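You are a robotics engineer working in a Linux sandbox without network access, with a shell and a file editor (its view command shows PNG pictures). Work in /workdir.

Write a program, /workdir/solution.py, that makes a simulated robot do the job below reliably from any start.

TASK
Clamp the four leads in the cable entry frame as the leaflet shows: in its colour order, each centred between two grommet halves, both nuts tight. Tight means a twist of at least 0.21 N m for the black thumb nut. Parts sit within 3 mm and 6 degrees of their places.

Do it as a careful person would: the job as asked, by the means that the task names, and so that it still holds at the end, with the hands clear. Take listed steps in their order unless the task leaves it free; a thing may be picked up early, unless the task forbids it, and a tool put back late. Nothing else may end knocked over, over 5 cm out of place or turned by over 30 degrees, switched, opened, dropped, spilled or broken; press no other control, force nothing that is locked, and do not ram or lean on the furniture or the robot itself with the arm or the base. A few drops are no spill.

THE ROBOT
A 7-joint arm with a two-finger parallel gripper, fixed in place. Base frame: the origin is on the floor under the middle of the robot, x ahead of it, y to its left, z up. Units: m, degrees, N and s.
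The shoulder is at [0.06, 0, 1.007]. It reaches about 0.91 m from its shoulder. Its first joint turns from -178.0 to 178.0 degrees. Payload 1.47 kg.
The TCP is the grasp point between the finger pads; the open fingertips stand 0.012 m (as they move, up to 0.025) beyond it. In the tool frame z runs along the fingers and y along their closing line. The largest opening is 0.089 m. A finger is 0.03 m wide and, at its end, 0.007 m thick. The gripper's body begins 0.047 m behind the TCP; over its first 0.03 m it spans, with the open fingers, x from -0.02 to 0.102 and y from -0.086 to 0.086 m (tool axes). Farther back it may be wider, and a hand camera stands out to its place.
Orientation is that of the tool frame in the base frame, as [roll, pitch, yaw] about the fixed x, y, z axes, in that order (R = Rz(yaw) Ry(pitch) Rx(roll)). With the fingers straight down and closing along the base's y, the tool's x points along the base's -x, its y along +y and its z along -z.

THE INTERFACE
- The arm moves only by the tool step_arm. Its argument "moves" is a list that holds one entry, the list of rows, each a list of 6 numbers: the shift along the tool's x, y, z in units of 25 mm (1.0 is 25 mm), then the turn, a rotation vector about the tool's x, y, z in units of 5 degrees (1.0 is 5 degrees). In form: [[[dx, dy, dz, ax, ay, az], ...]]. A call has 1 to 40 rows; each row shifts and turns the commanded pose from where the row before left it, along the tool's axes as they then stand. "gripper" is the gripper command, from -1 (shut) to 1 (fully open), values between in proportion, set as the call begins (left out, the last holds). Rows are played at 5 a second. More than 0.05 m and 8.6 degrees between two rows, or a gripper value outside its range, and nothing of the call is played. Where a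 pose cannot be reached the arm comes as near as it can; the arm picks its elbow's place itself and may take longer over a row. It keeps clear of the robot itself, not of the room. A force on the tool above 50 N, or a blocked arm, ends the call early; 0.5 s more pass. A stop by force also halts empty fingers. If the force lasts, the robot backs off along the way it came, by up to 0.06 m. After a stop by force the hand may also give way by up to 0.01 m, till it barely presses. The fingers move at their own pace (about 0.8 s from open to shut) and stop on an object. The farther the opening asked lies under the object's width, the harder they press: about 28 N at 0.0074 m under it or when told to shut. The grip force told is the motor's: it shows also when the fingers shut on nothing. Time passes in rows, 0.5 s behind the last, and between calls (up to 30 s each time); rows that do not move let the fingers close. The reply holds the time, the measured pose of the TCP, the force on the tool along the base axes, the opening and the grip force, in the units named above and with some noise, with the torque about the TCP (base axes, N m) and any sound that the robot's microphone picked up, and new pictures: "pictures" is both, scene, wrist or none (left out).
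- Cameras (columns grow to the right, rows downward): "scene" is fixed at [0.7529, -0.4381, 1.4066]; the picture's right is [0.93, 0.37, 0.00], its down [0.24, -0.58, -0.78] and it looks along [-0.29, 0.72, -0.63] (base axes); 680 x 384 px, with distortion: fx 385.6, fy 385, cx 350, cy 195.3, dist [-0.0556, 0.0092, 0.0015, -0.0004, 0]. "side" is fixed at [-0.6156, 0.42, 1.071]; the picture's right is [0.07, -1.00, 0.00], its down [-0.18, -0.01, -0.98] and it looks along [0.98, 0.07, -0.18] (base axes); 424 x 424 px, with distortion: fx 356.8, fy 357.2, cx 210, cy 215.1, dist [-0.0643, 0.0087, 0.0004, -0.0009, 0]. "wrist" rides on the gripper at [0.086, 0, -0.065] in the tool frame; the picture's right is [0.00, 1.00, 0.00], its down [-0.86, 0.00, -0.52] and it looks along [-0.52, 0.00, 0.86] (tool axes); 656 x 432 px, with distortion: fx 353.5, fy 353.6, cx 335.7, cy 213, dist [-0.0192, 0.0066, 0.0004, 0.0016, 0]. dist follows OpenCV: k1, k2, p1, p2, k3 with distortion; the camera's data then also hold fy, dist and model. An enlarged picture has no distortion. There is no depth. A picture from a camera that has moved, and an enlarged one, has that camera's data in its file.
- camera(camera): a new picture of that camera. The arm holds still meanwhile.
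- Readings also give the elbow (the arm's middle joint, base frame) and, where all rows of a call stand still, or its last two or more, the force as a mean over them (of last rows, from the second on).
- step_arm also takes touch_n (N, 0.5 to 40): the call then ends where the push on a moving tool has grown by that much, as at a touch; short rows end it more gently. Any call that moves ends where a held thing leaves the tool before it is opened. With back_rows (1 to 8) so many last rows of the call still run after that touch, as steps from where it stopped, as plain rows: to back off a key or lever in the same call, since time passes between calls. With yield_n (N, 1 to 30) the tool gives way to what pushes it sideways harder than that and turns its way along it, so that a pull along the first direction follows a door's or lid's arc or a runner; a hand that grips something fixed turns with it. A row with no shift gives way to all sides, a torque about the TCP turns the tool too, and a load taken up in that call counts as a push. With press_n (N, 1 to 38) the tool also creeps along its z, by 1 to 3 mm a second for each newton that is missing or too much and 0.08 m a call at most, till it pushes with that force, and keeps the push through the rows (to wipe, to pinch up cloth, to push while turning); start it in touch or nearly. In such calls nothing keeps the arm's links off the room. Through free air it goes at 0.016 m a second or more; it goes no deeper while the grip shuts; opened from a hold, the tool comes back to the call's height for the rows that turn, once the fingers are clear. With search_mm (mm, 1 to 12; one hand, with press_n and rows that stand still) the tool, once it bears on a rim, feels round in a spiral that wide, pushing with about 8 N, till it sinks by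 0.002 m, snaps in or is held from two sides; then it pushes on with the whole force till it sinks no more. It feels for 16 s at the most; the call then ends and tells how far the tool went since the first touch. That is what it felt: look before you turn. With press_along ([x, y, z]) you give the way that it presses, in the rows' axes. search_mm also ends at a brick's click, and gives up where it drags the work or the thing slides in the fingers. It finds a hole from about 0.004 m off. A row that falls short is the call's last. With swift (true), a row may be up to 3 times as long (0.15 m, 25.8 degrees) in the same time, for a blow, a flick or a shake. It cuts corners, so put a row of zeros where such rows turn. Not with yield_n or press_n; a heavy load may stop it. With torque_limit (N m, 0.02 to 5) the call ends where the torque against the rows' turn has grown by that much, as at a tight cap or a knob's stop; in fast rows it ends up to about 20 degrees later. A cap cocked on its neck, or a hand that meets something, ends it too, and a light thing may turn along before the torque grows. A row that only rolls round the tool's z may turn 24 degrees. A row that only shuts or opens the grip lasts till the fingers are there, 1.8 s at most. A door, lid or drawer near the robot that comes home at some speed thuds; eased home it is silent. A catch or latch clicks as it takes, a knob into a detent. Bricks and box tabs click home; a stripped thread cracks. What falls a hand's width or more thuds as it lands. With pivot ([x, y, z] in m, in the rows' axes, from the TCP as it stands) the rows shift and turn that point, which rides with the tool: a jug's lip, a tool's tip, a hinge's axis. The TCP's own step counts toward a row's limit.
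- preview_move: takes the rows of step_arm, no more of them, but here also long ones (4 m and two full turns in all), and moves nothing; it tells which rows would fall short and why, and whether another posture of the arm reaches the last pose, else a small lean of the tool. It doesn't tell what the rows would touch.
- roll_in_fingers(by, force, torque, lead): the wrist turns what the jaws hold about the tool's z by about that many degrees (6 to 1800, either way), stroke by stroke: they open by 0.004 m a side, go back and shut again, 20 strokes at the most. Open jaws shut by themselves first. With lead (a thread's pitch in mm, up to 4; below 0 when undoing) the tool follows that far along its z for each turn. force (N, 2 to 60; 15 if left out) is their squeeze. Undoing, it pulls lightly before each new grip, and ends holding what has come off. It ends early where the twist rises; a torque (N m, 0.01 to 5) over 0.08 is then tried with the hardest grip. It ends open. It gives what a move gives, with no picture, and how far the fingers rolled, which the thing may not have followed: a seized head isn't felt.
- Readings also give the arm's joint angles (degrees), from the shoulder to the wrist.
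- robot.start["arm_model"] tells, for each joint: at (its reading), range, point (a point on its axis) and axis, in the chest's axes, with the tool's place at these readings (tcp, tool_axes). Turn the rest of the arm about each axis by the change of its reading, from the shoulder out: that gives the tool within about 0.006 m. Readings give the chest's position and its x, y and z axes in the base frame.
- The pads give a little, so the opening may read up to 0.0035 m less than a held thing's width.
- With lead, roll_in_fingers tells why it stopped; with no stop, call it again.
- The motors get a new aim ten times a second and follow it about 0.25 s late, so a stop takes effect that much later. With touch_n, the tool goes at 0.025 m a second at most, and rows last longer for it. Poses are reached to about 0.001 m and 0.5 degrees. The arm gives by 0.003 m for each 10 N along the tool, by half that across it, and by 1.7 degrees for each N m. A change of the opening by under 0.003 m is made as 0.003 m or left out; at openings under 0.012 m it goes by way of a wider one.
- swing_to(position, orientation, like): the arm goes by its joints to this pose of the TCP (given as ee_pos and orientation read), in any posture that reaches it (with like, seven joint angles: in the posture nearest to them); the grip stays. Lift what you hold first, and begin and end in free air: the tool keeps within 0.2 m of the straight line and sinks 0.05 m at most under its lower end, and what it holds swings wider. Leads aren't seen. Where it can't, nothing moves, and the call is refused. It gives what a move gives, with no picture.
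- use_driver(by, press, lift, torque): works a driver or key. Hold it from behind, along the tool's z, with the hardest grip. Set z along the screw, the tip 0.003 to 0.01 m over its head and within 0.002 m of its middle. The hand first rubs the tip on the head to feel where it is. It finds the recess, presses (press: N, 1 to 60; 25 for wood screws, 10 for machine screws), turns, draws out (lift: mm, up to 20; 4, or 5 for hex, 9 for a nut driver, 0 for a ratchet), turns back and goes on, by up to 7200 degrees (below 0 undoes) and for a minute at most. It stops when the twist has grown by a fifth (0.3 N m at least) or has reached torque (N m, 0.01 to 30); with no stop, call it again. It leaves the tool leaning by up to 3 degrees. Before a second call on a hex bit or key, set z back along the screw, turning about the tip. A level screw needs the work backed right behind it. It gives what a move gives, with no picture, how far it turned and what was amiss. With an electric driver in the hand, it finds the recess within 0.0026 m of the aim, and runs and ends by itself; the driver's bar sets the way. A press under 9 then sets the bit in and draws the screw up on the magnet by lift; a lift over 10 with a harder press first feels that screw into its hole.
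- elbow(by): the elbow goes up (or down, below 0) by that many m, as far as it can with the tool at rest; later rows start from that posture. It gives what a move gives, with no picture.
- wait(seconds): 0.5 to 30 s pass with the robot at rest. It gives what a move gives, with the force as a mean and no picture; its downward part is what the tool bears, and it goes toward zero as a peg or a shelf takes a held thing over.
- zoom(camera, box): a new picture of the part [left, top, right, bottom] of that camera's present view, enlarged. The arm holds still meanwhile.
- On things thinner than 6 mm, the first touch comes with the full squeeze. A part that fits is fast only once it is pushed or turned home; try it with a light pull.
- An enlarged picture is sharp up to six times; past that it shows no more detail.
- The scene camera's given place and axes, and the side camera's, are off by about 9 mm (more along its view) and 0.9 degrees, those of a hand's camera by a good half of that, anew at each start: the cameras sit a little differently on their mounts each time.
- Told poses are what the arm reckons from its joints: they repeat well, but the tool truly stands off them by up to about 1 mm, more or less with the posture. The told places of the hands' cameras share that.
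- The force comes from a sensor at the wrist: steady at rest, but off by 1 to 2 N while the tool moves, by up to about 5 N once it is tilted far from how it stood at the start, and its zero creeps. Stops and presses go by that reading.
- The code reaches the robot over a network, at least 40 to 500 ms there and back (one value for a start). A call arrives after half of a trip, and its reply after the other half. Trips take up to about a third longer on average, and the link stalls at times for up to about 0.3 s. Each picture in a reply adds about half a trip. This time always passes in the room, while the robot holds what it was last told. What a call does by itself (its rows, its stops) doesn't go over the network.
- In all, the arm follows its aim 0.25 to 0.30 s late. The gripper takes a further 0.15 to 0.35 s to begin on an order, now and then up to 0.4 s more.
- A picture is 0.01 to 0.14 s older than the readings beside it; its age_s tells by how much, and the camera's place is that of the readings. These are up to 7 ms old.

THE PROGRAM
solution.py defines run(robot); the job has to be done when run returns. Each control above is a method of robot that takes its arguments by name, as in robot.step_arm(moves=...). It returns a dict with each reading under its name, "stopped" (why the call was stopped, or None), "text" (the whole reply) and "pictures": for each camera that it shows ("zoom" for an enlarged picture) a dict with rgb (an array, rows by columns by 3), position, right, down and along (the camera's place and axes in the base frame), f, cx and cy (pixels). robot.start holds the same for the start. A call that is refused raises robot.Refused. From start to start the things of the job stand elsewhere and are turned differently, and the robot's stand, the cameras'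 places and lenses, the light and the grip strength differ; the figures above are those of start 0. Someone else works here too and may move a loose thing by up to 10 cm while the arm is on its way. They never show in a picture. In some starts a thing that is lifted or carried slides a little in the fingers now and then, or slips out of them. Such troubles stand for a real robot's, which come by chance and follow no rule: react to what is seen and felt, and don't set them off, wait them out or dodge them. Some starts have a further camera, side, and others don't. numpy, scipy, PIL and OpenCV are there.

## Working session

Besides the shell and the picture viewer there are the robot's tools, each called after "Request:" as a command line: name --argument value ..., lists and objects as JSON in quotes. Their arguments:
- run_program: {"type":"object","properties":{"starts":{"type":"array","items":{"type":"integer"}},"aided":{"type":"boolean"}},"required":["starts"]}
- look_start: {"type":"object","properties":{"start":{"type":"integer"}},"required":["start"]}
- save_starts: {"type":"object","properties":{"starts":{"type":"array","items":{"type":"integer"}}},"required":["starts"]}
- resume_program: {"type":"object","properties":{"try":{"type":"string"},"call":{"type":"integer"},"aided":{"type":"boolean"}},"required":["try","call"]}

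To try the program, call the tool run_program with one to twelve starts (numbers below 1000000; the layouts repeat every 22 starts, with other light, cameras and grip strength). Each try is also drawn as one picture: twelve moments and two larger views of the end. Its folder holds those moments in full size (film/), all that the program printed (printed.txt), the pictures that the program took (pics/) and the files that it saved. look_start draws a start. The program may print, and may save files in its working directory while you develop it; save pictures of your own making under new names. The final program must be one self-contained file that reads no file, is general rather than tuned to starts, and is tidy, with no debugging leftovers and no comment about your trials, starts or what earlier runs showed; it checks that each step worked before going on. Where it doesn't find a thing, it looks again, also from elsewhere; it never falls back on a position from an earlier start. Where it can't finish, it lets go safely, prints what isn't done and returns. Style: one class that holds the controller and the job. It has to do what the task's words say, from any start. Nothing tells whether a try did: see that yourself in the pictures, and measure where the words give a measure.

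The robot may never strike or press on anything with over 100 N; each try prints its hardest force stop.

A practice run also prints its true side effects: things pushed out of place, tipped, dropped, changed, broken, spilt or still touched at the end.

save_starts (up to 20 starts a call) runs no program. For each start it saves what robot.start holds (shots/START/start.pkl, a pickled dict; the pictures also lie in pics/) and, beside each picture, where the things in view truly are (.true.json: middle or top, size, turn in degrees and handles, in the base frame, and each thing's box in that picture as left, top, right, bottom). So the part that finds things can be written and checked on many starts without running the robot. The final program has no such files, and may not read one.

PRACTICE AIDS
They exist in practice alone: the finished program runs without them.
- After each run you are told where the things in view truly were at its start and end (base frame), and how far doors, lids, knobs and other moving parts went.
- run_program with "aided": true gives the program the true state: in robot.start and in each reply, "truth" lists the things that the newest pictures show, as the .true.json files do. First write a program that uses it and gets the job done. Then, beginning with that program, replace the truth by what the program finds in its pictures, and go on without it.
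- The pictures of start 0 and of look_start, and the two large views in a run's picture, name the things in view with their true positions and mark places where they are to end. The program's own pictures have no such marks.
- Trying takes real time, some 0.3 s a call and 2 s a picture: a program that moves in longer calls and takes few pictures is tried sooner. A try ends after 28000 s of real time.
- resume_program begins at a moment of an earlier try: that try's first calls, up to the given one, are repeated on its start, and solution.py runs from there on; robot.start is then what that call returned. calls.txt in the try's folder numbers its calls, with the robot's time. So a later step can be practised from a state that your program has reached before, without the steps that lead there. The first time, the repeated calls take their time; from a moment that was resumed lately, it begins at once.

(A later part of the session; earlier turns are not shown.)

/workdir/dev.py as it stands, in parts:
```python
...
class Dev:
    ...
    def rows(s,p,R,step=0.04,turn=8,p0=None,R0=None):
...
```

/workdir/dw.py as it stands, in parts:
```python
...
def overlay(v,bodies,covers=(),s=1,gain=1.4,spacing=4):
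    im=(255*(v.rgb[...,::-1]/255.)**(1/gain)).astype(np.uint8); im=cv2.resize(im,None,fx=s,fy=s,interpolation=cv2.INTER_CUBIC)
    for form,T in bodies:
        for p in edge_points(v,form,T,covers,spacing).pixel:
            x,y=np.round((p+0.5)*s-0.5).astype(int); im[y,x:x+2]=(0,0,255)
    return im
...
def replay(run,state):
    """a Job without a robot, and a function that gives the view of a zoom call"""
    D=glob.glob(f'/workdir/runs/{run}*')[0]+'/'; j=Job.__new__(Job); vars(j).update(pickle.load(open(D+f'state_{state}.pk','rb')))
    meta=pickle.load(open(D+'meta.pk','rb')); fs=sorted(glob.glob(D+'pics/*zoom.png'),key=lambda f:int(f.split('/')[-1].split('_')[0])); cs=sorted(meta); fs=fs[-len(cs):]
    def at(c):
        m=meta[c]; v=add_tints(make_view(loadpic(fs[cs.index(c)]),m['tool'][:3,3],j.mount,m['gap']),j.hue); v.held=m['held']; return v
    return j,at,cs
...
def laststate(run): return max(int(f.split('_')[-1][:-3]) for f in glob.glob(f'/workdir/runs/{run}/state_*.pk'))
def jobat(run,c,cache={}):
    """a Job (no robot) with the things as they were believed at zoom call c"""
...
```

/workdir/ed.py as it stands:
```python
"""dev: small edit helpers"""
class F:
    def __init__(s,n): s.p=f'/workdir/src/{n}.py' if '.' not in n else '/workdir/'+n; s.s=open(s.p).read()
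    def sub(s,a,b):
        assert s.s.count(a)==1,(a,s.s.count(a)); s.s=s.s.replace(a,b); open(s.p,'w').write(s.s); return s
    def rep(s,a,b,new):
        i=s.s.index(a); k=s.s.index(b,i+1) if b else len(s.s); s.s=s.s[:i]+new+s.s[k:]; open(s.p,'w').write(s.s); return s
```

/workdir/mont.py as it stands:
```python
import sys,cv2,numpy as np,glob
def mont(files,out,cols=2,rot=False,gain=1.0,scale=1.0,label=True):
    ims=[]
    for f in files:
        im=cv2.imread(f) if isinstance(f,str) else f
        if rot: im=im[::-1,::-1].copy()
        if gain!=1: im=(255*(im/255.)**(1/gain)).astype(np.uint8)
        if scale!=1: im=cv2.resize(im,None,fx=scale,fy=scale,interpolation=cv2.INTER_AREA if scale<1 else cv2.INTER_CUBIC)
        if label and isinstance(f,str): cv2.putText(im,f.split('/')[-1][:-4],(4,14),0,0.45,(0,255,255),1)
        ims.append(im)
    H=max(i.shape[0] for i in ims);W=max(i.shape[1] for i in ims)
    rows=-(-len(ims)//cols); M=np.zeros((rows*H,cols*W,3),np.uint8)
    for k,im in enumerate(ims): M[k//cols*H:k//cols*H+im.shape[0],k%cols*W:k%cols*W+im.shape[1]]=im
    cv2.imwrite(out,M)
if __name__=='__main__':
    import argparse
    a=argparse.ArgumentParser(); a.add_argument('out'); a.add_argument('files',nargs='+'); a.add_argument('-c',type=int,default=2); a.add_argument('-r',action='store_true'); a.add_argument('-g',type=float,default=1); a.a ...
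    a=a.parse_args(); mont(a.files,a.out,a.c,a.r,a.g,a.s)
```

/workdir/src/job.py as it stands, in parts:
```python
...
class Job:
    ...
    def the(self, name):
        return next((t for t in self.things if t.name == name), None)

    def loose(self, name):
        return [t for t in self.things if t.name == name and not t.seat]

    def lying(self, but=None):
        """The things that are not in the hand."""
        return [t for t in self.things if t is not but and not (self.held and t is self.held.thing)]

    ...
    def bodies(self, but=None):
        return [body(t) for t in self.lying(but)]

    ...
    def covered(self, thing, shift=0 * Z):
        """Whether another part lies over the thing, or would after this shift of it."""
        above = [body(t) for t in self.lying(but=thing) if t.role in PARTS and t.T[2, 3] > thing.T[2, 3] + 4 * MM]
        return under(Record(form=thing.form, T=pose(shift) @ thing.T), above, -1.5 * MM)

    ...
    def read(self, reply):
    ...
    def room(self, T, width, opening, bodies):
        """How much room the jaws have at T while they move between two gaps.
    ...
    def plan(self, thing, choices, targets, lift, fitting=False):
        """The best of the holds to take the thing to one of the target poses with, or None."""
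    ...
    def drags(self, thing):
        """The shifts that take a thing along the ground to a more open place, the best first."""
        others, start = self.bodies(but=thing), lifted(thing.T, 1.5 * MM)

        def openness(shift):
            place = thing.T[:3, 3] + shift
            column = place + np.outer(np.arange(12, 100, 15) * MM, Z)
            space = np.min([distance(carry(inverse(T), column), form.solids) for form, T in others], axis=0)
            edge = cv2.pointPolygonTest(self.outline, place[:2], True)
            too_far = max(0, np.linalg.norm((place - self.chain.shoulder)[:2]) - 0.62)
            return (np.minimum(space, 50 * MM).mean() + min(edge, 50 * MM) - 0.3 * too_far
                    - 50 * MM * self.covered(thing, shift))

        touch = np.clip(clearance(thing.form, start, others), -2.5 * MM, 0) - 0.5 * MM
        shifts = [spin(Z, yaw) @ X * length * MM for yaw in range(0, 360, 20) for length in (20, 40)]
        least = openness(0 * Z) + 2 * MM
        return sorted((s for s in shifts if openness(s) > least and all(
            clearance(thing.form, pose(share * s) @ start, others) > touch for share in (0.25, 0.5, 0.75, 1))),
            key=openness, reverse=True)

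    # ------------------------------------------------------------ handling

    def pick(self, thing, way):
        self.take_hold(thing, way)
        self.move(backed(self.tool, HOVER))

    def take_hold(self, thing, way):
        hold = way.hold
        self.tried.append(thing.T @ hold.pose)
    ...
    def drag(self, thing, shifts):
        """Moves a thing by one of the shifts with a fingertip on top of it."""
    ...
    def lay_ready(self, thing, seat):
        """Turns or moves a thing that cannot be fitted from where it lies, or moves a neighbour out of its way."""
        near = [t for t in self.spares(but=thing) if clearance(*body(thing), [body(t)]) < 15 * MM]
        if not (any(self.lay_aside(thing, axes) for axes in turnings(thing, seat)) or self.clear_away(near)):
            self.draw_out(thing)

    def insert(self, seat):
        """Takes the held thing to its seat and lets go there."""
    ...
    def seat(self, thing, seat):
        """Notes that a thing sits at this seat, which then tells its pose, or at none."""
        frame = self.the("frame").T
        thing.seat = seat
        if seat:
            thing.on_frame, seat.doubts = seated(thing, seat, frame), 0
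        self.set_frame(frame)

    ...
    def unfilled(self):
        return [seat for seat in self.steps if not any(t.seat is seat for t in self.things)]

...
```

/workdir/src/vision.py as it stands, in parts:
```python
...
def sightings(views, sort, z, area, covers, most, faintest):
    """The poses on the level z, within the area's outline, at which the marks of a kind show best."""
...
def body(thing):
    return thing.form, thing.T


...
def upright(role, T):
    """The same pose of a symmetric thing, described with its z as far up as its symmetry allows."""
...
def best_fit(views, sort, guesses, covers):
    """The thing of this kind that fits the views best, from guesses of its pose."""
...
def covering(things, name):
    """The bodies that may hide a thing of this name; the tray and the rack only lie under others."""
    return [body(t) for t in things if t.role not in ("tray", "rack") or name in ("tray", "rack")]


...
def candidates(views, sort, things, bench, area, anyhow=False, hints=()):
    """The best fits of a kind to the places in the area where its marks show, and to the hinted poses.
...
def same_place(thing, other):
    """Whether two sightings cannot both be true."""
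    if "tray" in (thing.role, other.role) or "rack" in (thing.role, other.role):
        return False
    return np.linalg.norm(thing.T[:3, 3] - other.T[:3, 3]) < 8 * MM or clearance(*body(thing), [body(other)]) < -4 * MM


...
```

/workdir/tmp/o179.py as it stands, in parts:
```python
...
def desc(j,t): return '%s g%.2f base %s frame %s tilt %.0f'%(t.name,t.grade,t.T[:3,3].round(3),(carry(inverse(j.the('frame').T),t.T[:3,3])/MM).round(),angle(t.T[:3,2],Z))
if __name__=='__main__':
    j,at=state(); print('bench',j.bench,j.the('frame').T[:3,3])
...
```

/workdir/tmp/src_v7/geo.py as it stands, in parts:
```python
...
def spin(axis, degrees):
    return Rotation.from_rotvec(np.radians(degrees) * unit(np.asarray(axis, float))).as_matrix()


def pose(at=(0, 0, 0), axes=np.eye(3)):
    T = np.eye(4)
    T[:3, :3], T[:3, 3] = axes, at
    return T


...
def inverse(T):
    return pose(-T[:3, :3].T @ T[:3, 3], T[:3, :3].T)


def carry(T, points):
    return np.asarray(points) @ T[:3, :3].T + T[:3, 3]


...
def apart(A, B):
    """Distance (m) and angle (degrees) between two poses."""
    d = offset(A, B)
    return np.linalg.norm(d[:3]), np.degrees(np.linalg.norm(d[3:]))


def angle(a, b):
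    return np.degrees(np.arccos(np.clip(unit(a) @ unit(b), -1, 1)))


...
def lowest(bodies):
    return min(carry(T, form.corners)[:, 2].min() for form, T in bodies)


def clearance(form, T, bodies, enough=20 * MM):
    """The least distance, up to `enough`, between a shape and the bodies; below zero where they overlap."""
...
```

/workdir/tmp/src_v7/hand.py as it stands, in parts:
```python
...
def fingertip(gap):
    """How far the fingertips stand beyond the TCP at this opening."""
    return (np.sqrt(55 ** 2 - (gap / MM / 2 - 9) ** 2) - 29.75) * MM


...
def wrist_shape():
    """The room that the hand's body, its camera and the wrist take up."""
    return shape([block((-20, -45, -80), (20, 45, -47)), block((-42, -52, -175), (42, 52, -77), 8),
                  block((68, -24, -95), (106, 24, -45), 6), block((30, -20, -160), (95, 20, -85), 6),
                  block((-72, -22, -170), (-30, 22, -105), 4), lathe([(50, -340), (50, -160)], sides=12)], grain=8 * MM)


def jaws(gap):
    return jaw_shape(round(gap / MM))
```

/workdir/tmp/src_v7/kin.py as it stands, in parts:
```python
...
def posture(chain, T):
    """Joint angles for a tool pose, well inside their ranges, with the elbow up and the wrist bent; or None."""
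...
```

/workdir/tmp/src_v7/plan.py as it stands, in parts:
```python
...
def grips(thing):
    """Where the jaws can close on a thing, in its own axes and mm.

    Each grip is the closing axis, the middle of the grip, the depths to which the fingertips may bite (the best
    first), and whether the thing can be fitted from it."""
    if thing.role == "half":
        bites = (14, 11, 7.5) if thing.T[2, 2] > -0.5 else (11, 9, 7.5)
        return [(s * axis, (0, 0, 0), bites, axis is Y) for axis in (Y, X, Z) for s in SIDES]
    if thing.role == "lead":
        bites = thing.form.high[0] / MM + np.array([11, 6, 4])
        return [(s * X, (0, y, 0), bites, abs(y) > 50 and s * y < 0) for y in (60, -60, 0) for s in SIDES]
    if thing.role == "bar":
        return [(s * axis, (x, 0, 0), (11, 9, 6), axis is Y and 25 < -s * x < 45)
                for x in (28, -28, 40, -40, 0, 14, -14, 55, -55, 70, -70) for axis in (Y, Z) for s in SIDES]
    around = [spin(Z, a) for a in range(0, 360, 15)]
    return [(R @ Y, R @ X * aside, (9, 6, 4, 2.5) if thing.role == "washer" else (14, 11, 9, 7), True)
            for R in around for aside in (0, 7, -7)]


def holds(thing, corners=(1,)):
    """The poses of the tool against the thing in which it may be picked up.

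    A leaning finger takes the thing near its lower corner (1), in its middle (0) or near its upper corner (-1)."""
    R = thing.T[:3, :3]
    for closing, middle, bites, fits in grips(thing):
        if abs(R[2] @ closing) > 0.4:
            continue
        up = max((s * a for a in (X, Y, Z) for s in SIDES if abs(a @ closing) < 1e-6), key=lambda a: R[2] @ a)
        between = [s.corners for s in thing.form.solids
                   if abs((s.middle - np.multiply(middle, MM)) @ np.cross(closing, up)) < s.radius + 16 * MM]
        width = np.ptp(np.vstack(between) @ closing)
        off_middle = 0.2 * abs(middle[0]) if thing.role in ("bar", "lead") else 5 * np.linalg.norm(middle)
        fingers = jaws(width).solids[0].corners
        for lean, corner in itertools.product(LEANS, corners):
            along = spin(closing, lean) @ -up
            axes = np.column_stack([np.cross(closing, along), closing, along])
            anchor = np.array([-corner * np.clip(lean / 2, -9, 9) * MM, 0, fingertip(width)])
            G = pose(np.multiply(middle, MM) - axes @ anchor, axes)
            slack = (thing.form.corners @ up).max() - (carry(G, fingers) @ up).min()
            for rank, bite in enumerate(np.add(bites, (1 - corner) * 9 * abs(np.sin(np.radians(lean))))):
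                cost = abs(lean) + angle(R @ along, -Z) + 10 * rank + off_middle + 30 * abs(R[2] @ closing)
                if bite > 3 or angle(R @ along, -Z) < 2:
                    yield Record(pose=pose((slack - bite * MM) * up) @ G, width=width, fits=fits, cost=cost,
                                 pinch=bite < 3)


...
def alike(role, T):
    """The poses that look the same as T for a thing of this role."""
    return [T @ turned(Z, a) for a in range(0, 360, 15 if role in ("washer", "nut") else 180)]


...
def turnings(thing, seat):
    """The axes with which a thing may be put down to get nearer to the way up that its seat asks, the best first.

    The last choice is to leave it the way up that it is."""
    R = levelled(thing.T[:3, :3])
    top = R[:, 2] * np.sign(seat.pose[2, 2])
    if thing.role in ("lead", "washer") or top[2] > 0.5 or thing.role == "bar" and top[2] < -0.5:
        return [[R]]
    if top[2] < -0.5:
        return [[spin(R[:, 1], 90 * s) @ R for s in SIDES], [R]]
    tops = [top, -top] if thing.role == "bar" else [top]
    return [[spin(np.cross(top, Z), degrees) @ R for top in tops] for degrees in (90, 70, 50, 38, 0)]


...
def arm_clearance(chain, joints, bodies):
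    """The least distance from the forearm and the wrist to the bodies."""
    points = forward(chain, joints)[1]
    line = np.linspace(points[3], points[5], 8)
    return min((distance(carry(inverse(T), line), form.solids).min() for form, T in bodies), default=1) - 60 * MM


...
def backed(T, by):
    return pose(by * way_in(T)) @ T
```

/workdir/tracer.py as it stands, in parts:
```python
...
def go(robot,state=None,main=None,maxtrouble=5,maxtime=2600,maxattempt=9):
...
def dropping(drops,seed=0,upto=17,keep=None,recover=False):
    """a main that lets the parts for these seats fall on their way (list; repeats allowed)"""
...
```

View /workdir/tmp/m.png

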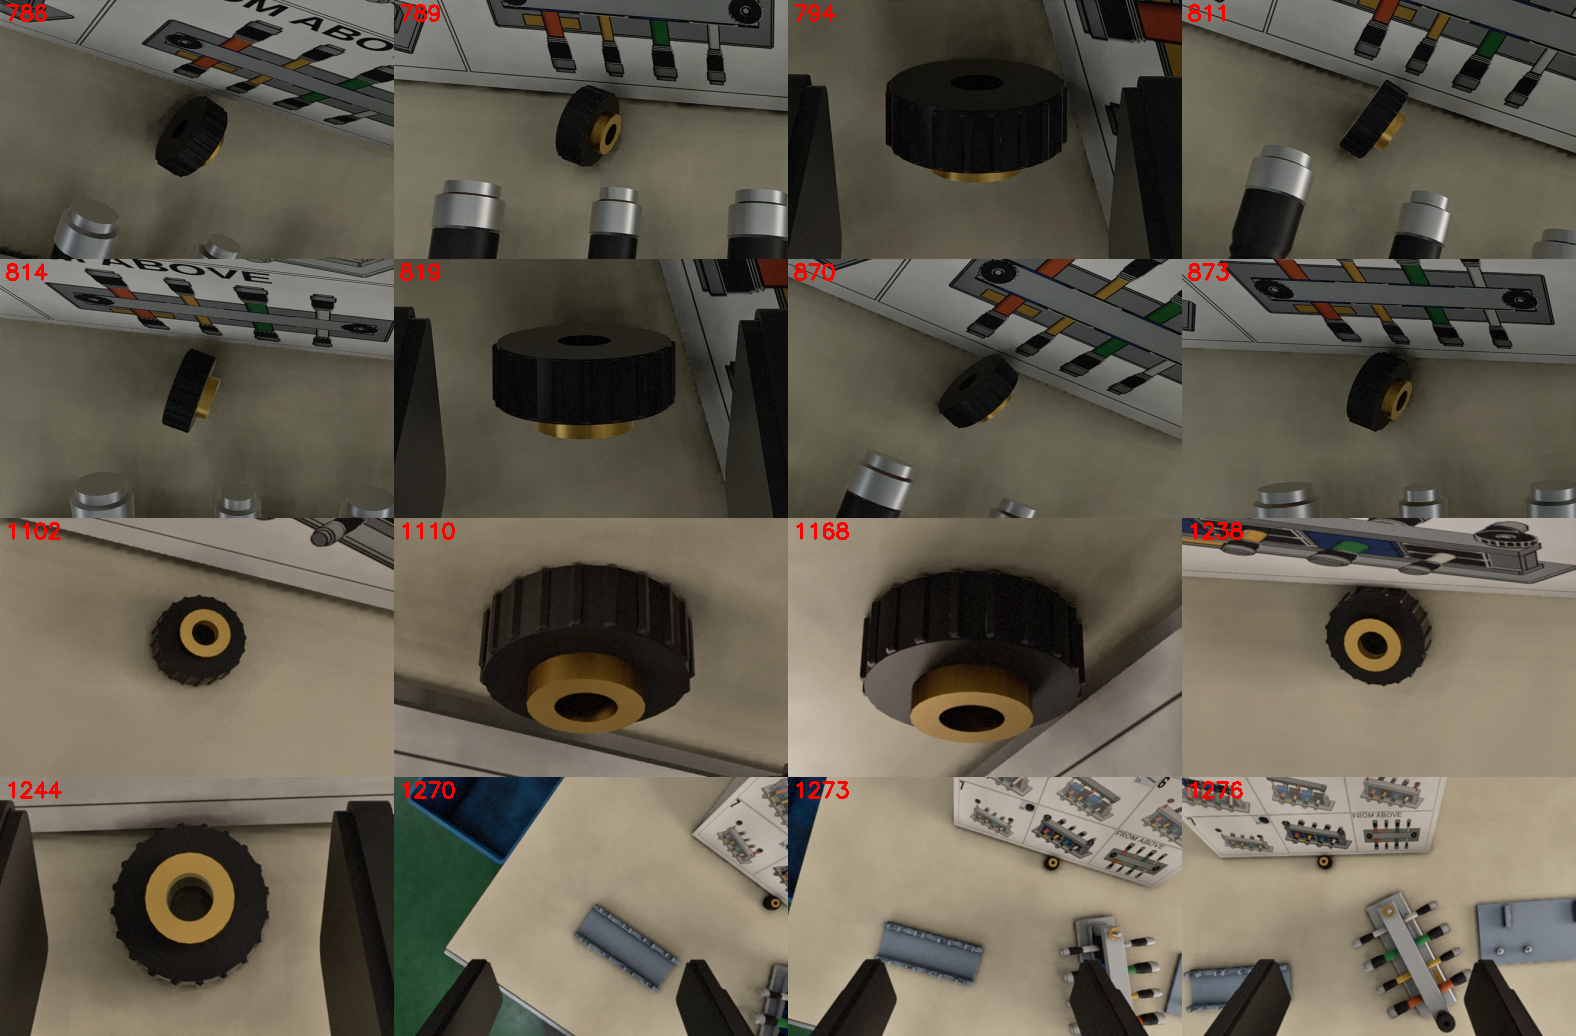

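```bash
cd /workdir && cat src/hand.py; grep -h -A12 "plan nut" runs/0{35,37,43,44,45,47,51}_*/log.txt | grep -E "plan nut.*lean|picked|TROUBLE pick" | sed -E 's/^c[0-9]+ t[0-9]+ !?//; s/plan nut [0-9.]+s //; s/picked d.*gap/ok/; s/TROUBLE pick the nut is/FAIL/' | awk '/^lean/{p=$0;next} p{print p, $0; p=""}' | grep -v -E "^lean [0-9]/[0-9] " | cut -c1-100 | sed 's/extra [0-9]* //; s/pinch 0 //' | sort | uniq -c | sort -k3,3 | head -70
```

```text
# ---------------------------------------------------------------- the hand (mm, in the tool's axes)

OPEN = 89 * MM
CAMERA = pose((0.086, 0, -0.065), spin(Y, -31.15) @ np.column_stack([Y, -X, Z]))


def fingertip(gap):
    """How far the fingertips stand beyond the TCP at this opening."""
    return (np.sqrt(55 ** 2 - (gap / MM / 2 - 9) ** 2) - 29.75) * MM


def finger_shape(gap):
    """The pads and the ends of the fingers, exact enough to calibrate the camera on."""
    g, tip = gap / MM / 2, fingertip(gap) / MM
    solids = [plate((-15.9, s * (g + 2.05), tip - 45), (15.9, s * (g + 7.05), tip), 3.8) for s in SIDES]
    solids += [plate((-14.8, s * g, tip - 38.5), (14.8, s * (g + 2.04), tip - 1.25), 3.15) for s in SIDES]
    return shape(solids, cut=lambda p: (p[:, 2] < tip - 29) & (np.abs(p[:, 1]) > g + 0.5))


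@functools.cache
def jaw_shape(millimetres):
    """The room that the fingers and their links take up."""
    g, tip = millimetres / 2, fingertip(millimetres * MM) / MM
    link = ((14, tip - 29, (g + 5, g + 22)), (20, -47, (g, g + 42)), (20, -80, (5, g + 42)))
    solids = []
    for s in SIDES:
        solids += [plate((-16, s * g, tip - 42), (16, s * (g + 7), tip), 3.8),
                   block((-9, s * (g + 6), tip - 40), (9, s * (g + 13.5), tip - 12)),
                   solid([(a * x, s * y, z) for a in SIDES for x, z, ys in link for y in ys])]
    return shape(solids)


@functools.cache
def wrist_shape():
    """The room that the hand's body, its camera and the wrist take up."""
    return shape([block((-20, -45, -80), (20, 45, -47)), block((-42, -52, -175), (42, 52, -77), 8),
                  block((68, -24, -95), (106, 24, -45), 6), block((30, -20, -160), (95, 20, -85), 6),
                  block((-72, -22, -170), (-30, 22, -105), 4), lathe([(50, -340), (50, -160)], sides=12)], grain=8 * MM)


def jaws(gap):
    return jaw_shape(round(gap / MM))
      1 lean 0/90 cost 4 at [0.3 0.  0. ] ok 28.8
      1 lean 0/90 cost 4 at [0.3 0.  0. ] ok 28.9
      1 lean 0/90 cost 5 at [0.3 0.  0. ] ok 28.9
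      1 lean 1/32 cost 38 at [-7.6  0.  -2. ] ok 29.3
      1 lean 15/16 cost 63 at [-6.7  3.8 -0.5] ok 29.3
      1 lean 16/16 cost 51 at [-3.8  6.7 -2.5] ok 29.7
      1 lean 17/16 cost 59 at [ 5.4 -5.4 -0.5] ok 29.7
      1 lean 17/16 cost 64 at [ 7.4  2.  -0.5] ok 29.7
      1 lean 23/24 cost 60 at [-7.9  2.1 -0.7] ok 29.7
      1 lean 23/24 cost 79 at [-8.2  0.  -0.7] ok 30.0
      1 lean 23/66 cost 85 at [8.2 0.  0. ] ok 28.8
      1 lean 24/24 cost 106 at [-2.1 -7.9  3.3] ok 30.1
      1 lean 24/24 cost 60 at [-5.8 -5.8 -0.7] ok 30.0
      1 lean 24/24 cost 76 at [ 7.1 -4.1 -0.7] ok 29.6
      1 lean 24/62 cost 94 at [10.6  0.   8.2] FAIL not well in the hand
      1 lean 24/66 cost 110 at [-7.   0.  -1.6] FAIL not well in the hand
      1 lean 24/66 cost 112 at [ 7.   0.  -1.6] FAIL not well in the hand
      1 lean 24/66 cost 48 at [-1.7  0.   8.2] ok 28.8
      1 lean 24/66 cost 48 at [-1.7  0.   8.2] ok 29.0
      1 lean 24/66 cost 48 at [-1.7  0.   8.2] ok 29.3
      1 lean 24/66 cost 52 at [-1.7  0.   8.2] ok 29.2
      1 lean 24/66 cost 53 at [-1.7  0.   8.2] ok 28.9
      2 lean 24/66 cost 108 at [-7.   0.  -1.6] FAIL not well in the hand
      1 lean 24/67 cost 108 at [-6.8 -1.8 -1.6] FAIL not well in the hand
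      1 lean 24/67 cost 110 at [ 6.8  1.8 -1.6] FAIL not well in the hand
      1 lean 24/67 cost 115 at [-6.8 -1.8 -1.6] ok 28.9
      1 lean 24/67 cost 88 at [7.9 2.1 0. ] FAIL not well in the hand
      1 lean 25/24 cost 70 at [ 7.9  2.1 -0.7] ok 30.0
      1 lean 31/32 cost 147 at [-0.5 -0.3  5. ] FAIL not well in the hand
      1 lean 31/58 cost 105 at [ 0.   0.  -4.2] ok 29.1
      1 lean 31/70 cost 112 at [14.3  0.   7.6] FAIL not well in the hand
      1 lean 32/32 cost 80 at [3.8 6.6 1. ] ok 30.0
      1 lean 32/32 cost 81 at [-3.8 -6.6  1. ] ok 29.3
      1 lean 32/58 cost 101 at [ 0.   0.  -4.2] FAIL not well in the hand
      1 lean 32/58 cost 102 at [ 0.   0.  -4.2] ok 29.2
      1 lean 32/58 cost 114 at [ 0.   0.  -4.2] FAIL not well in the hand
      1 lean 32/58 cost 135 at [-0.6  0.  -7. ] FAIL not well in the hand
      1 lean 32/58 cost 135 at [-0.6  0.  -9. ] FAIL not well in the hand
      1 lean 32/58 cost 95 at [ 0.   0.  -4.2] ok 28.8
      1 lean 32/58 cost 95 at [ 0.   0.  -4.2] ok 29.2
      1 lean 32/58 cost 96 at [ 0.   0.  -4.2] FAIL not well in the hand
      1 lean 32/58 cost 96 at [ 0.   0.  -4.2] ok 28.7
      1 lean 32/58 cost 96 at [ 0.   0.  -4.2] ok 29.2
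      1 lean 32/58 cost 96 at [ 0.   0.  -4.2] ok 29.3
      1 lean 32/58 cost 98 at [ 0.   0.  -4.2] ok 29.1
      1 lean 32/63 cost 135 at [-6.1  3.5 -4.2] FAIL not well in the hand
      1 lean 32/63 cost 149 at [-6.1  3.5 -4.2] FAIL not well in the hand
      1 lean 48/42 cost 116 at [10.6 -0.  -6. ] ok 28.8
      1 lean 56/37 cost 159 at [-1.9 -0.5 -9.7] FAIL not well in the hand
      1 lean 8/62 cost 20 at [0.7 0.  0. ] ok 28.8
```

```bash
cd /workdir && cat > tmp/d200.py <<'E'
from dw import *
j,at,cs=jobat('051_start200',1285); views=[at(c) for c in cs if 1253<=c<=1285]; k=j.kinds['nut']
def desc(j,t): return '%s g%.2f base %s tilt %.0f'%(t.name,t.grade,t.T[:3,3].round(3),angle(t.T[:3,2],Z))
_,_,_=jobat('051_start200',1244); ref=j.loose('nut')[0].T; print('ref',ref[:3,3],carry(inverse(j.the('leaflet').T),ref[:3,3])/MM)
j,at,cs=jobat('051_start200',1291); print([t.name for t in j.things if not t.seat])
cov=covering(j.lying(),'nut')
s=best_fit(views,k,[ref],cov); print(desc(j,s),carry(inverse(j.the('leaflet').T),s.T[:3,3])/MM,[(o.name,clearance(*body(s),[body(o)])) for o in j.things if same_place(s,o)], cv2.pointPolygonTest(j.outline,tuple(s.T[:2,3]),True))
for m in (cov,[]):
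    print([(round(float(a),2),round(apart(T,s.T)[0]/MM)) for a,T in sightings(views,k,j.bench+13*MM,j.outline,m,6,0.1)])
for a in (False,True): print([desc(j,t) for t in candidates(views,k,j.lying(),j.bench,j.outline,a)])
E
./py tmp/d200.py
```

```text
ref [0.5163 0.5449 0.7453] [  3.1968 -11.3155   2.4077]
['leaflet', 'frame', 'tray', 'rack']
nut g0.81 base [0.517 0.549 0.745] tilt 169 [ 1.1087 -8.1533  1.759 ] [] 0.20873910479579288
[(0.41, 8), (0.32, 713), (0.22, 229), (0.22, 19), (0.22, 258), (0.19, 221)]
[(0.57, 304), (0.39, 333), (0.38, 9), (0.34, 317), (0.34, 217), (0.34, 253)]
['nut g1.47 base [0.522 0.553 0.744] tilt 175', 'nut g0.42 base [0.981 0.017 0.757] tilt 5']
['nut g1.48 base [0.522 0.553 0.744] tilt 175', 'nut g1.06 base [0.521 0.288 0.765] tilt 79', 'nut g1.06 base [0.538 0.329 0.765] tilt 80']
```

```bash
cd /workdir && cat > tmp/d201.py <<'E'
from dw import *
ims=[]
for run,cc in (('051_start200',(1238,1244,1273)),('051_start212',(870,873,819))):
    row=[]
    for c in cc:
        j,at,cs=jobat(run,1244 if run[-1]=='0' else 882); c=min(cs,key=lambda x:abs(x-c))
        L=j.the('leaflet'); n=j.loose('nut')[0]
        im=overlay(at(c),[body(L),body(n)],spacing=2); row.append(cv2.dilate(im,np.ones((1,1))))
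    print(run,carry(inverse(L.T),n.T[:3,3])/MM,(L.T[2,3]-j.bench)/MM,clearance(*body(n),[body(L)])/MM, 'drags',len(j.drags(n)))
    ims.append(np.hstack(row))
cv2.imwrite('tmp/m.png',np.vstack(ims))
E
./py tmp/d201.py
```

```text
051_start200 [  3.1968 -11.3155   2.4077] 3.0470173447648685 -2.4816930591475055 drags 17
051_start212 [114.8168 -12.0805   9.5212] 5.461044899827017 0.06346827774254074 drags 0
```

View /workdir/tmp/m.png

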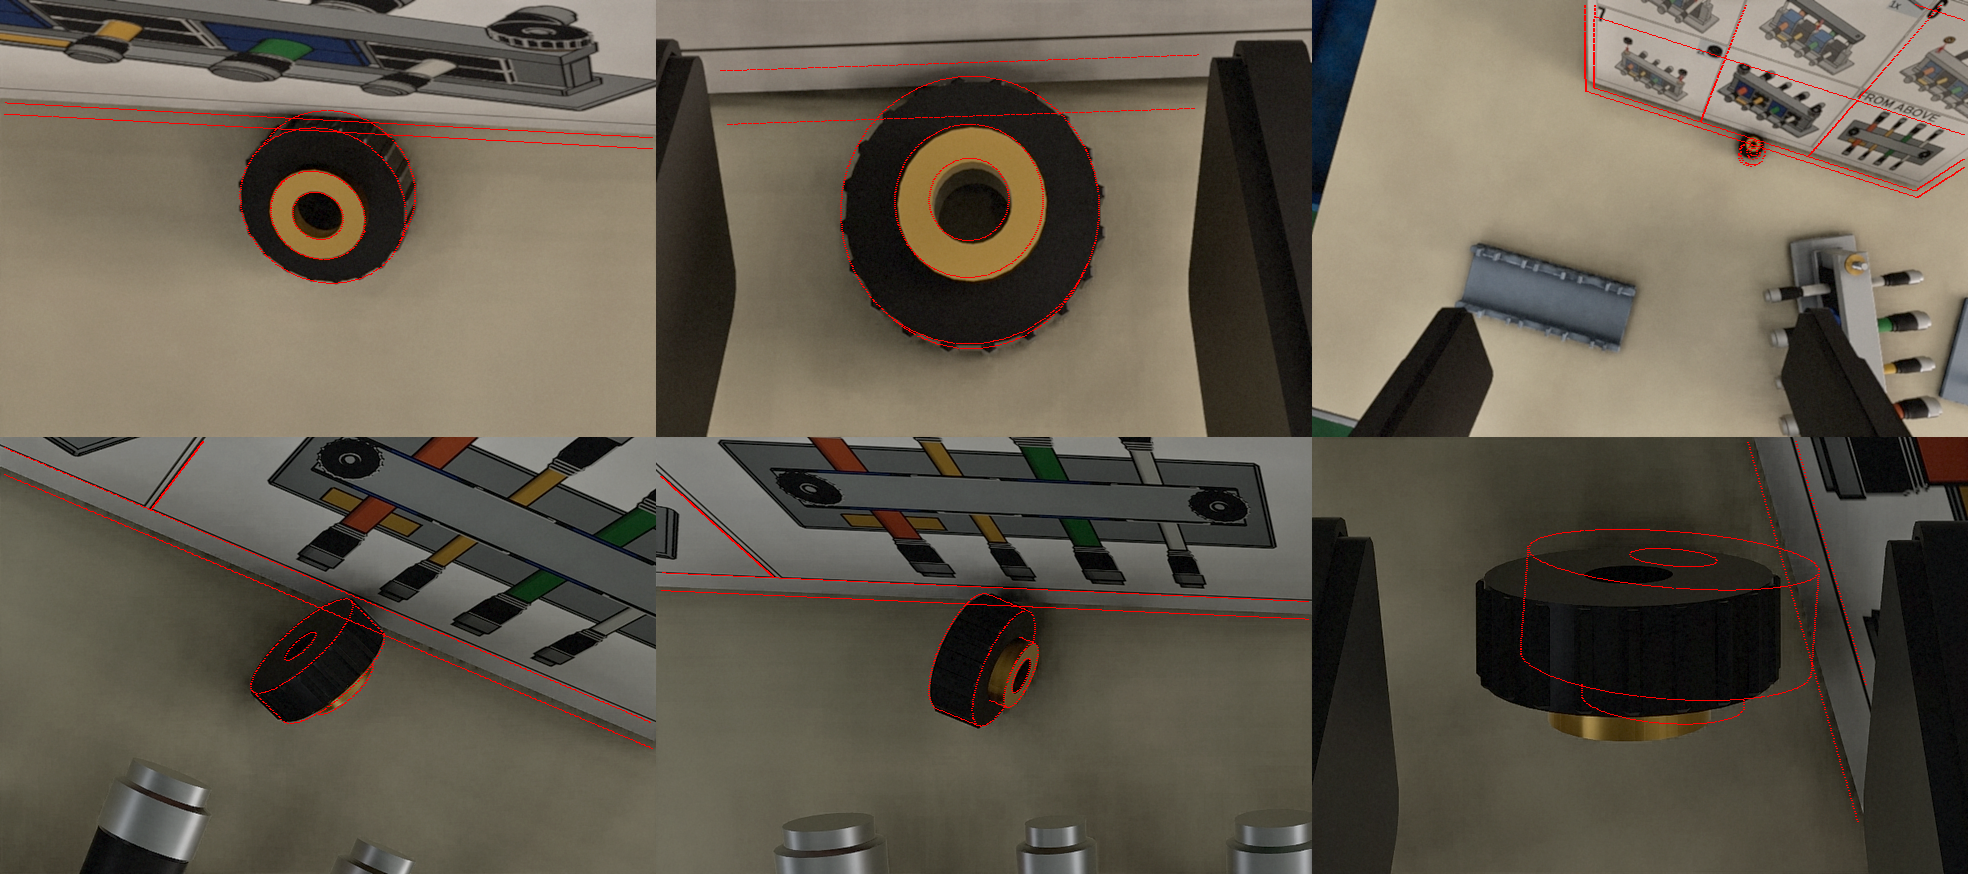

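```bash
cd /workdir && cat > tmp/e3.py <<'E'
from ed import *
p=F('plan'); v=F('vision')
v.sub('''    if "tray" in (thing.role, other.role) or "rack" in (thing.role, other.role):
''','''    if {thing.role, other.role} & {"tray", "rack", "leaflet"}:
''')
p.sub('''    around = [spin(Z, a) for a in range(0, 360, 15)]
    return [(R @ Y, R @ X * aside, (9, 6, 4, 2.5) if thing.role == "washer" else (14, 11, 9, 7), True)
            for R in around for aside in (0, 7, -7)]
''','''    bites = (9, 6, 4, 2.5) if thing.role == "washer" else (14, 11, 9, 7) if abs(thing.T[2, 2]) > 0.7 else (21, 18, 15)
    faces = [(s * Z, (0, 0, -2), bites, False) for s in SIDES if thing.role == "nut"]
    return faces + [(spin(Z, a) @ Y, spin(Z, a) @ X * aside, bites, True)
                    for a in range(0, 360, 15) for aside in (0, 7, -7)]


def spans_nut(T, width):
    """Whether the pads reach well over the widest part of a nut's head, so that it cannot spring out."""
    x, _, z = carry(inverse(T), np.outer((-5, 0, 5), Z) * MM).T
    return np.minimum(fingertip(width) - z, 15 * MM - np.abs(x)).max() > 3 * MM
''')
p.sub('''                if bite > 3 or angle(R @ along, -Z) < 2:
                    yield Record(pose=pose((slack - bite * MM) * up) @ G, width=width, fits=fits, cost=cost,
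                                 pinch=bite < 3)
''','''                T = pose((slack - bite * MM) * up) @ G
                if (bite > 3 or angle(R @ along, -Z) < 2) and (thing.role != "nut" or spans_nut(T, width)):
                    yield Record(pose=T, width=width, fits=fits, cost=cost, pinch=bite < 3)
''')
p.sub('''        return [[spin(R[:, 1], 90 * s) @ R for s in SIDES], [R]]
''','''        return [[spin(R[:, 1], degrees * s) @ R for s in SIDES] for degrees in (90, 78)] + [[R]]
''')
E
./py tmp/e3.py; cat > tmp/pl.py <<'E'
from dw import *
def dry(j,t,seat):
    out=[]
    def pick(th,w): out.append('pick lean %.0f/%.0f face %d at %s cost %.0f'%(angle((th.T@w.hold.pose)[:3,2],-Z),angle((w.target@w.hold.pose)[:3,2],-Z),w.hold.width<.02,(carry(w.hold.pose,[0,0,fingertip(w.hold.width)])/MM).round(1),w.cost))
    j.pick=pick; j.put_down=lambda T: out.append('-> tilt %.0f'%angle(T[:3,2],Z)); j.slide=lambda *a: out.append('slide'); j.drag=lambda th,s: out.append('drag %d'%len(s))
    t0=time.time()
    w=j.plan(t,[h for h in holds(t) if h.fits],alike(t.role,j.the('frame').T@seat.pose),seat.lift,True)
    if w: pick(t,w); out.append('direct')
    else: j.lay_ready(t,seat)
    return ' '.join(out)+' %.0fs'%(time.time()-t0)
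if __name__=='__main__':
  for run,c in (('051_start212',882),('051_start212',794),('051_start200',1110),('051_start200',1244),('051_start200',858),('051_start200',842),('051_start200',1044))[int(sys.argv[1])::2]:
    j,at,cs=jobat(run,min(jobat(run,replay(run,laststate(run))[2][-1])[2],key=lambda x:abs(x-c)))
    for t in j.loose('nut'): print(run,c,'tilt %.0f'%angle(t.T[:3,2],Z),'r %.2f'%np.hypot(t.T[0,3]-.06,t.T[1,3]),dry(j,t,j.unfilled()[0]),flush=True)
E
export OMP_NUM_THREADS=1; (timeout 560 ./py tmp/pl.py 0 > tmp/pl0.txt 2>&1 & timeout 560 ./py tmp/pl.py 1; wait; cat tmp/pl0.txt)
```

```text
051_start212 794 tilt 90 r 0.56 drag 0 8s
051_start200 1244 tilt 180 r 0.71 pick lean 56/56 face 0 at [11.6  3.1 -9.7] cost 158 -> tilt 180 21s
051_start200 842 tilt 90 r 0.52 drag 19 4s
051_start212 882 tilt 90 r 0.56 drag 0 7s
051_start200 1110 tilt 180 r 0.70 pick lean 16/62 face 0 at [ 0.  0. -1.] cost 57 -> tilt 102 50s
051_start200 858 tilt 180 r 0.51 pick lean 16/62 face 0 at [ 0.  0. -1.] cost 60 -> tilt 102 79s
051_start200 1044 tilt 90 r 0.56 pick lean 24/66 face 0 at [-5.7  0.   8.2] cost 58 -> tilt 0 1s
```

```bash
cd /workdir && cat > tmp/pl2.py <<'E'
from dw import *
for run,c in (('051_start212',882),('051_start200',842)):
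    j,at,cs=jobat(run,min(replay(run,laststate(run))[2],key=lambda x:abs(x-c)))
    t=j.loose('nut')[0]; others=j.lying(but=t); print(run,'in frame',(carry(inverse(j.the('frame').T),t.T[:3,3])/MM).round(),'axis',(j.the('frame').T[:3,:3].T@t.T[:3,2]).round(2),'covered',j.covered(t))
    for h in sorted([h for h in holds(t) if h.width<.02],key=lambda h:h.cost)[:22]:
        T=t.T@h.pose; op=h.width+7*MM
        near=lambda f,U:min((round(clearance(f,U,[body(o)])/MM,1),o.name) for o in others)
        q=posture(j.chain,T)
        print('lean %.0f'%angle(T[:3,2],-Z),'tip z %.0f'%((lowest([(jaws(op),T)])-j.bench)/MM),'jaws',near(jaws(op),T),'wrist',near(wrist_shape(),T),None if q is None else (q[6].round(),round(arm_clearance(j.chain,q,j.bodies(but=t))/MM)),bool(j.room(T,h.width,op,j.bodies(but=t))))
E
./py tmp/pl2.py | sed 's/np.float64//g' | awk 'NR<=15 || (NR>23 && NR<34)'
```

```text
051_start212 in frame [-45. 118.  14.] axis [-0.92  0.39  0.  ] covered False
lean 0 tip z 8 jaws ((-1.5), 'leaflet') wrist ((-1.2), 'leaflet') ((33.0), 128) False
lean 0 tip z 8 jaws ((-1.5), 'leaflet') wrist ((10.1), 'bar') ((-147.0), 128) False
lean 0 tip z 11 jaws ((-1.5), 'leaflet') wrist ((-1.5), 'leaflet') ((33.0), 131) False
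lean 0 tip z 11 jaws ((-1.4), 'leaflet') wrist ((10.1), 'nut') ((-147.0), 131) False
lean 8 tip z 8 jaws ((-1.3), 'leaflet') wrist ((-1.4), 'leaflet') ((40.0), 119) False
lean 8 tip z 8 jaws ((-1.3), 'leaflet') wrist ((-2.4), 'bar') ((-140.0), 119) False
lean 8 tip z 8 jaws ((-1.4), 'leaflet') wrist ((-1.2), 'leaflet') ((28.0), 129) False
lean 8 tip z 8 jaws ((-1.4), 'leaflet') wrist ((-1.3), 'leaflet') ((-152.0), 129) False
lean 16 tip z 8 jaws ((-1.5), 'leaflet') wrist ((-1.3), 'leaflet') ((51.0), 108) False
lean 16 tip z 8 jaws ((1.3), 'leaflet') wrist ((-1.5), 'leaflet') ((26.0), 102) False
lean 16 tip z 8 jaws ((1.3), 'leaflet') wrist ((-1.5), 'leaflet') ((-154.0), 102) False
lean 16 tip z 8 jaws ((-1.5), 'leaflet') wrist ((-11.9), 'bar') ((-129.0), 107) False
lean 24 tip z 8 jaws ((-1.5), 'leaflet') wrist ((3.8), 'leaflet') ((70.0), 99) False
lean 24 tip z 8 jaws ((-1.5), 'leaflet') wrist ((-18.8), 'bar') ((-110.0), 99) False
lean 0 tip z 7 jaws ((-6.0), 'orange lead') wrist (20.0, 'bar') ((28.0), 127) False
lean 0 tip z 10 jaws ((-5.0), 'orange lead') wrist ((-12.0), 'nut') ((-152.0), 130) False
lean 0 tip z 10 jaws ((-5.0), 'orange lead') wrist (20.0, 'bar') ((28.0), 130) False
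lean 8 tip z 7 jaws ((-5.2), 'orange lead') wrist ((-2.8), 'nut') ((-156.0), 135) False
lean 8 tip z 7 jaws ((-5.2), 'orange lead') wrist (20.0, 'bar') ((24.0), 135) False
lean 8 tip z 7 jaws ((-6.0), 'orange lead') wrist ((-17.3), 'nut') ((-145.0), 117) False
lean 8 tip z 7 jaws ((-6.0), 'orange lead') wrist (20.0, 'bar') ((35.0), 117) False
lean 16 tip z 7 jaws ((-5.7), 'orange lead') wrist ((9.8), 'nut') ((-159.0), 139) False
lean 16 tip z 7 jaws ((-5.7), 'orange lead') wrist (20.0, 'bar') ((21.0), 139) False
lean 16 tip z 7 jaws ((-6.2), 'orange lead') wrist ((-17.3), 'nut') ((-132.0), 106) False
```

```bash
cd /workdir && cat > tmp/e4.py <<'E'
from ed import *
p=F('plan')
p.rep('''    faces = [(s * Z, (0, 0, -2), bites, False)''','''def spans_nut''','''    asides = (0, 7, -7)
    faces = [(s * Z, (0, aside, -2), bites, False) for s in SIDES for aside in asides if thing.role == "nut"]
    return faces + [(spin(Z, a) @ Y, spin(Z, a) @ X * aside, bites, True) for a in range(0, 360, 15) for aside in asides]


''')
E
./py tmp/e4.py; cat > tmp/pl3.py <<'E'
sys_=__import__('sys'); exec(open('tmp/pl.py').read().split("if __name__")[0])
if sys.argv[1]=='0':
  for run,c in (('051_start212',882),('051_start212',794)):
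    j,at,cs=jobat(run,min(replay(run,laststate(run))[2],key=lambda x:abs(x-c)))
    for t in j.loose('nut'): print(run,c,'tilt %.0f'%angle(t.T[:3,2],Z),dry(j,t,j.unfilled()[0]),flush=True)
rng=np.random.default_rng(int(sys.argv[1])); run='051_start212'
j,at,cs=jobat(run,min(replay(run,laststate(run))[2],key=lambda x:abs(x-882))); t=j.loose('nut')[0]; F=j.the('frame').T; n=0
while n<9:
    T=upright('nut',pose(carry(F,np.r_[rng.uniform(-150,150),rng.uniform(-120,135),14.3]*MM),spin(Z,rng.uniform(0,360))@spin(X,90)))
    if not 0<clearance(t.form,T,j.bodies(but=t))<6*MM or carry(inverse(j.the('leaflet').T),T[:3,3])[1]>0: continue
    t.T=T; j.tried=[]; n+=1; print((carry(inverse(F),T[:3,3])/MM).round(),dry(j,t,j.unfilled()[0]),flush=True)
E
export OMP_NUM_THREADS=1; (timeout 560 ./py tmp/pl3.py 0 > tmp/pl0.txt 2>&1 & timeout 560 ./py tmp/pl3.py 1; wait; cat tmp/pl0.txt)
```

```text
[135. -40.  14.] pick lean 0/50 face 0 at [-6.7  0.   0. ] cost 7 -> tilt 40 32s
[-51.  81.  14.] drag 13 12s
[-14. -86.  14.] drag 15 12s
[-89. -53.  14.] drag 11 14s
[  5. -90.  14.] drag 13 12s
[-138.   15.   14.] pick lean 48/42 face 0 at [ 3.6 -0.  -6. ] cost 101 direct 1s
[-131.   44.   14.] pick lean 0/38 face 0 at [-3.7  0.   0. ] cost 12 -> tilt 52 52s
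[ 86. -71.  14.] drag 17 11s
[66. 93. 14.] drag 22 10s
051_start212 882 tilt 90 drag 0 9s
051_start212 794 tilt 90 drag 0 10s
[ 41. -51.  14.] drag 4 16s
[-113.   51.   14.] pick lean 8/39 face 1 at [-4.5  4.  -2. ] cost 41 -> tilt 52 33s
[ 89. -61.  14.] drag 12 12s
[-29. -69.  14.] drag 10 14s
[-26.  67.  14.] drag 17 14s
[-26.  89.  14.] drag 18 11s
[138. -26.  14.] pick lean 0/50 face 1 at [-3.7  0.  -2. ] cost 23 -> tilt 40 27s
[28. 96. 14.] drag 16 10s
[-28. 112.  14.] drag 1 10s
```

```bash
cd /workdir && cat > tmp/pl2.py <<'E'
from dw import *
for run,c in (('051_start212',882),):
    j,at,cs=jobat(run,min(replay(run,laststate(run))[2],key=lambda x:abs(x-c)))
    t=j.loose('nut')[0]; others=j.lying(but=t); rows=[]
    for h in [h for h in holds(t,(1,0,-1)) if h.width<.02]:
        T=t.T@h.pose; op=h.width+7*MM
        near=lambda f,U:min((round(clearance(f,U,[body(o)])/MM,1),o.name) for o in others)
        a=min(near(jaws(op),backed(T,b*MM)) for b in (0,14,28)); w=near(wrist_shape(),T)
        if a[0]>0 and w[0]>0:
            q=posture(j.chain,T); rows.append((min(a[0],w[0]-7),'lean %.0f'%angle(T[:3,2],-Z),'tip z %.0f'%((lowest([(jaws(op),T)])-j.bench)/MM),'jaws',a,'wrist',w,None if q is None else (q.round()),bool(j.room(T,h.width,op,j.bodies(but=t)))))
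    for r in sorted(rows,key=lambda r:-r[0])[:8]: print(*r)
E
./py tmp/pl2.py | sed 's/np.float64//g'
```

```text
-1.0999999999999996 lean 8 tip z 11 jaws ((0.3), 'yellow lead') wrist ((5.9), 'leaflet') [  -4.   34.    1.  101.    5.   52. -151.] False
-4.9 lean 8 tip z 10 jaws ((1.7), 'leaflet') wrist ((2.1), 'leaflet') [  -4.   35.    1.  100.    5.   52. -152.] False
-6.4 lean 8 tip z 7 jaws ((0.2), 'leaflet') wrist ((0.6), 'leaflet') [  -4.   35.    1.  100.    5.   52. -152.] False
```

```bash
cd /workdir && cp src/job.py tmp/job_before_drag.py && cat > tmp/e5.py <<'E'
from ed import *
j=F('job')
j.rep('''        touch = np.clip(clearance(thing.form, start, others), -2.5 * MM, 0)''','''    # ------------------------------------------------------------ handling''','''        def better(*lengths):
            shifts = [spin(Z, yaw) @ X * length * MM for yaw in range(0, 360, 10 if lengths[0] > 50 else 20) for length in lengths]
            return [s for s in shifts if openness(s) > least and all(
                clearance(thing.form, pose(share * s) @ start, others) > touch for share in (0.25, 0.5, 0.75, 1))]

        touch = np.clip(clearance(thing.form, start, others), -2.5 * MM, 0) - 0.5 * MM
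        least = openness(0 * Z) + 2 * MM
        return sorted(better(20, 40) or better(70, 100), key=openness, reverse=True)

''')
E
./py tmp/e5.py; cat > tmp/pl4.py <<'E'
from dw import *
run='051_start212'
for c in (794,882):
    j,at,cs=jobat(run,min(replay(run,laststate(run))[2],key=lambda x:abs(x-c))); t=j.loose('nut')[0]; F=j.the('frame').T
    s=j.drags(t); print([(x@F[:3,:3]/MM).round()[:2].tolist() for x in s])
    j.grip=lambda g:print('gap',g); 
    def tr(T): print('lean',angle(T[:3,2],-Z)); raise KeyError
    j.travel=tr
    try: j.drag(t,s)
    except KeyError: pass
    except RuntimeError as e: print(e)
E
time ./py tmp/pl4.py
```

```text
[[-98.0, -21.0], [-93.0, -38.0], [-100.0, -4.0], [-85.0, -53.0], [-70.0, -3.0], [-68.0, -15.0], [-65.0, -26.0]]
gap 0.0
lean 0.0
[[-93.0, -38.0], [-98.0, -21.0], [-85.0, -53.0], [-100.0, -4.0], [-68.0, -15.0], [-70.0, -3.0], [-65.0, -26.0]]
gap 0.0
lean 0.0
real	0m1.855s
user	0m2.680s
sys	0m0.074s
```

```bash
cd /workdir && cat > tmp/e6.py <<'E'
from ed import *
j=F('job')
j.sub("range(0, 360, 10 if lengths[0] > 50 else 20)","range(0, 360, 20)")
j.sub("def better(*lengths):","def helpful(*lengths):").sub("sorted(better(20, 40) or better(70, 100),","sorted(helpful(20, 40) or helpful(70, 100),")
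E
./py tmp/e6.py; ./py tmp/pl4.py; cat > solution.py <<'E'
import sys; sys.path.insert(0,'/workdir')
import tracer, numpy as np
def run(robot):
    seed=int(np.asarray(robot.start['pictures']['wrist']['rgb']).sum())%100000
    tracer.go(robot,main=tracer.dropping([0,0,1,1],seed,keep=[15,16]),maxtrouble=14,maxtime=1900,maxattempt=30)
E
```

```text
[[-93.0, -38.0], [-100.0, -4.0], [-70.0, -3.0], [-65.0, -26.0]]
gap 0.0
lean 0.0
[[-93.0, -38.0], [-100.0, -4.0], [-70.0, -3.0], [-65.0, -26.0]]
gap 0.0
lean 0.0
```

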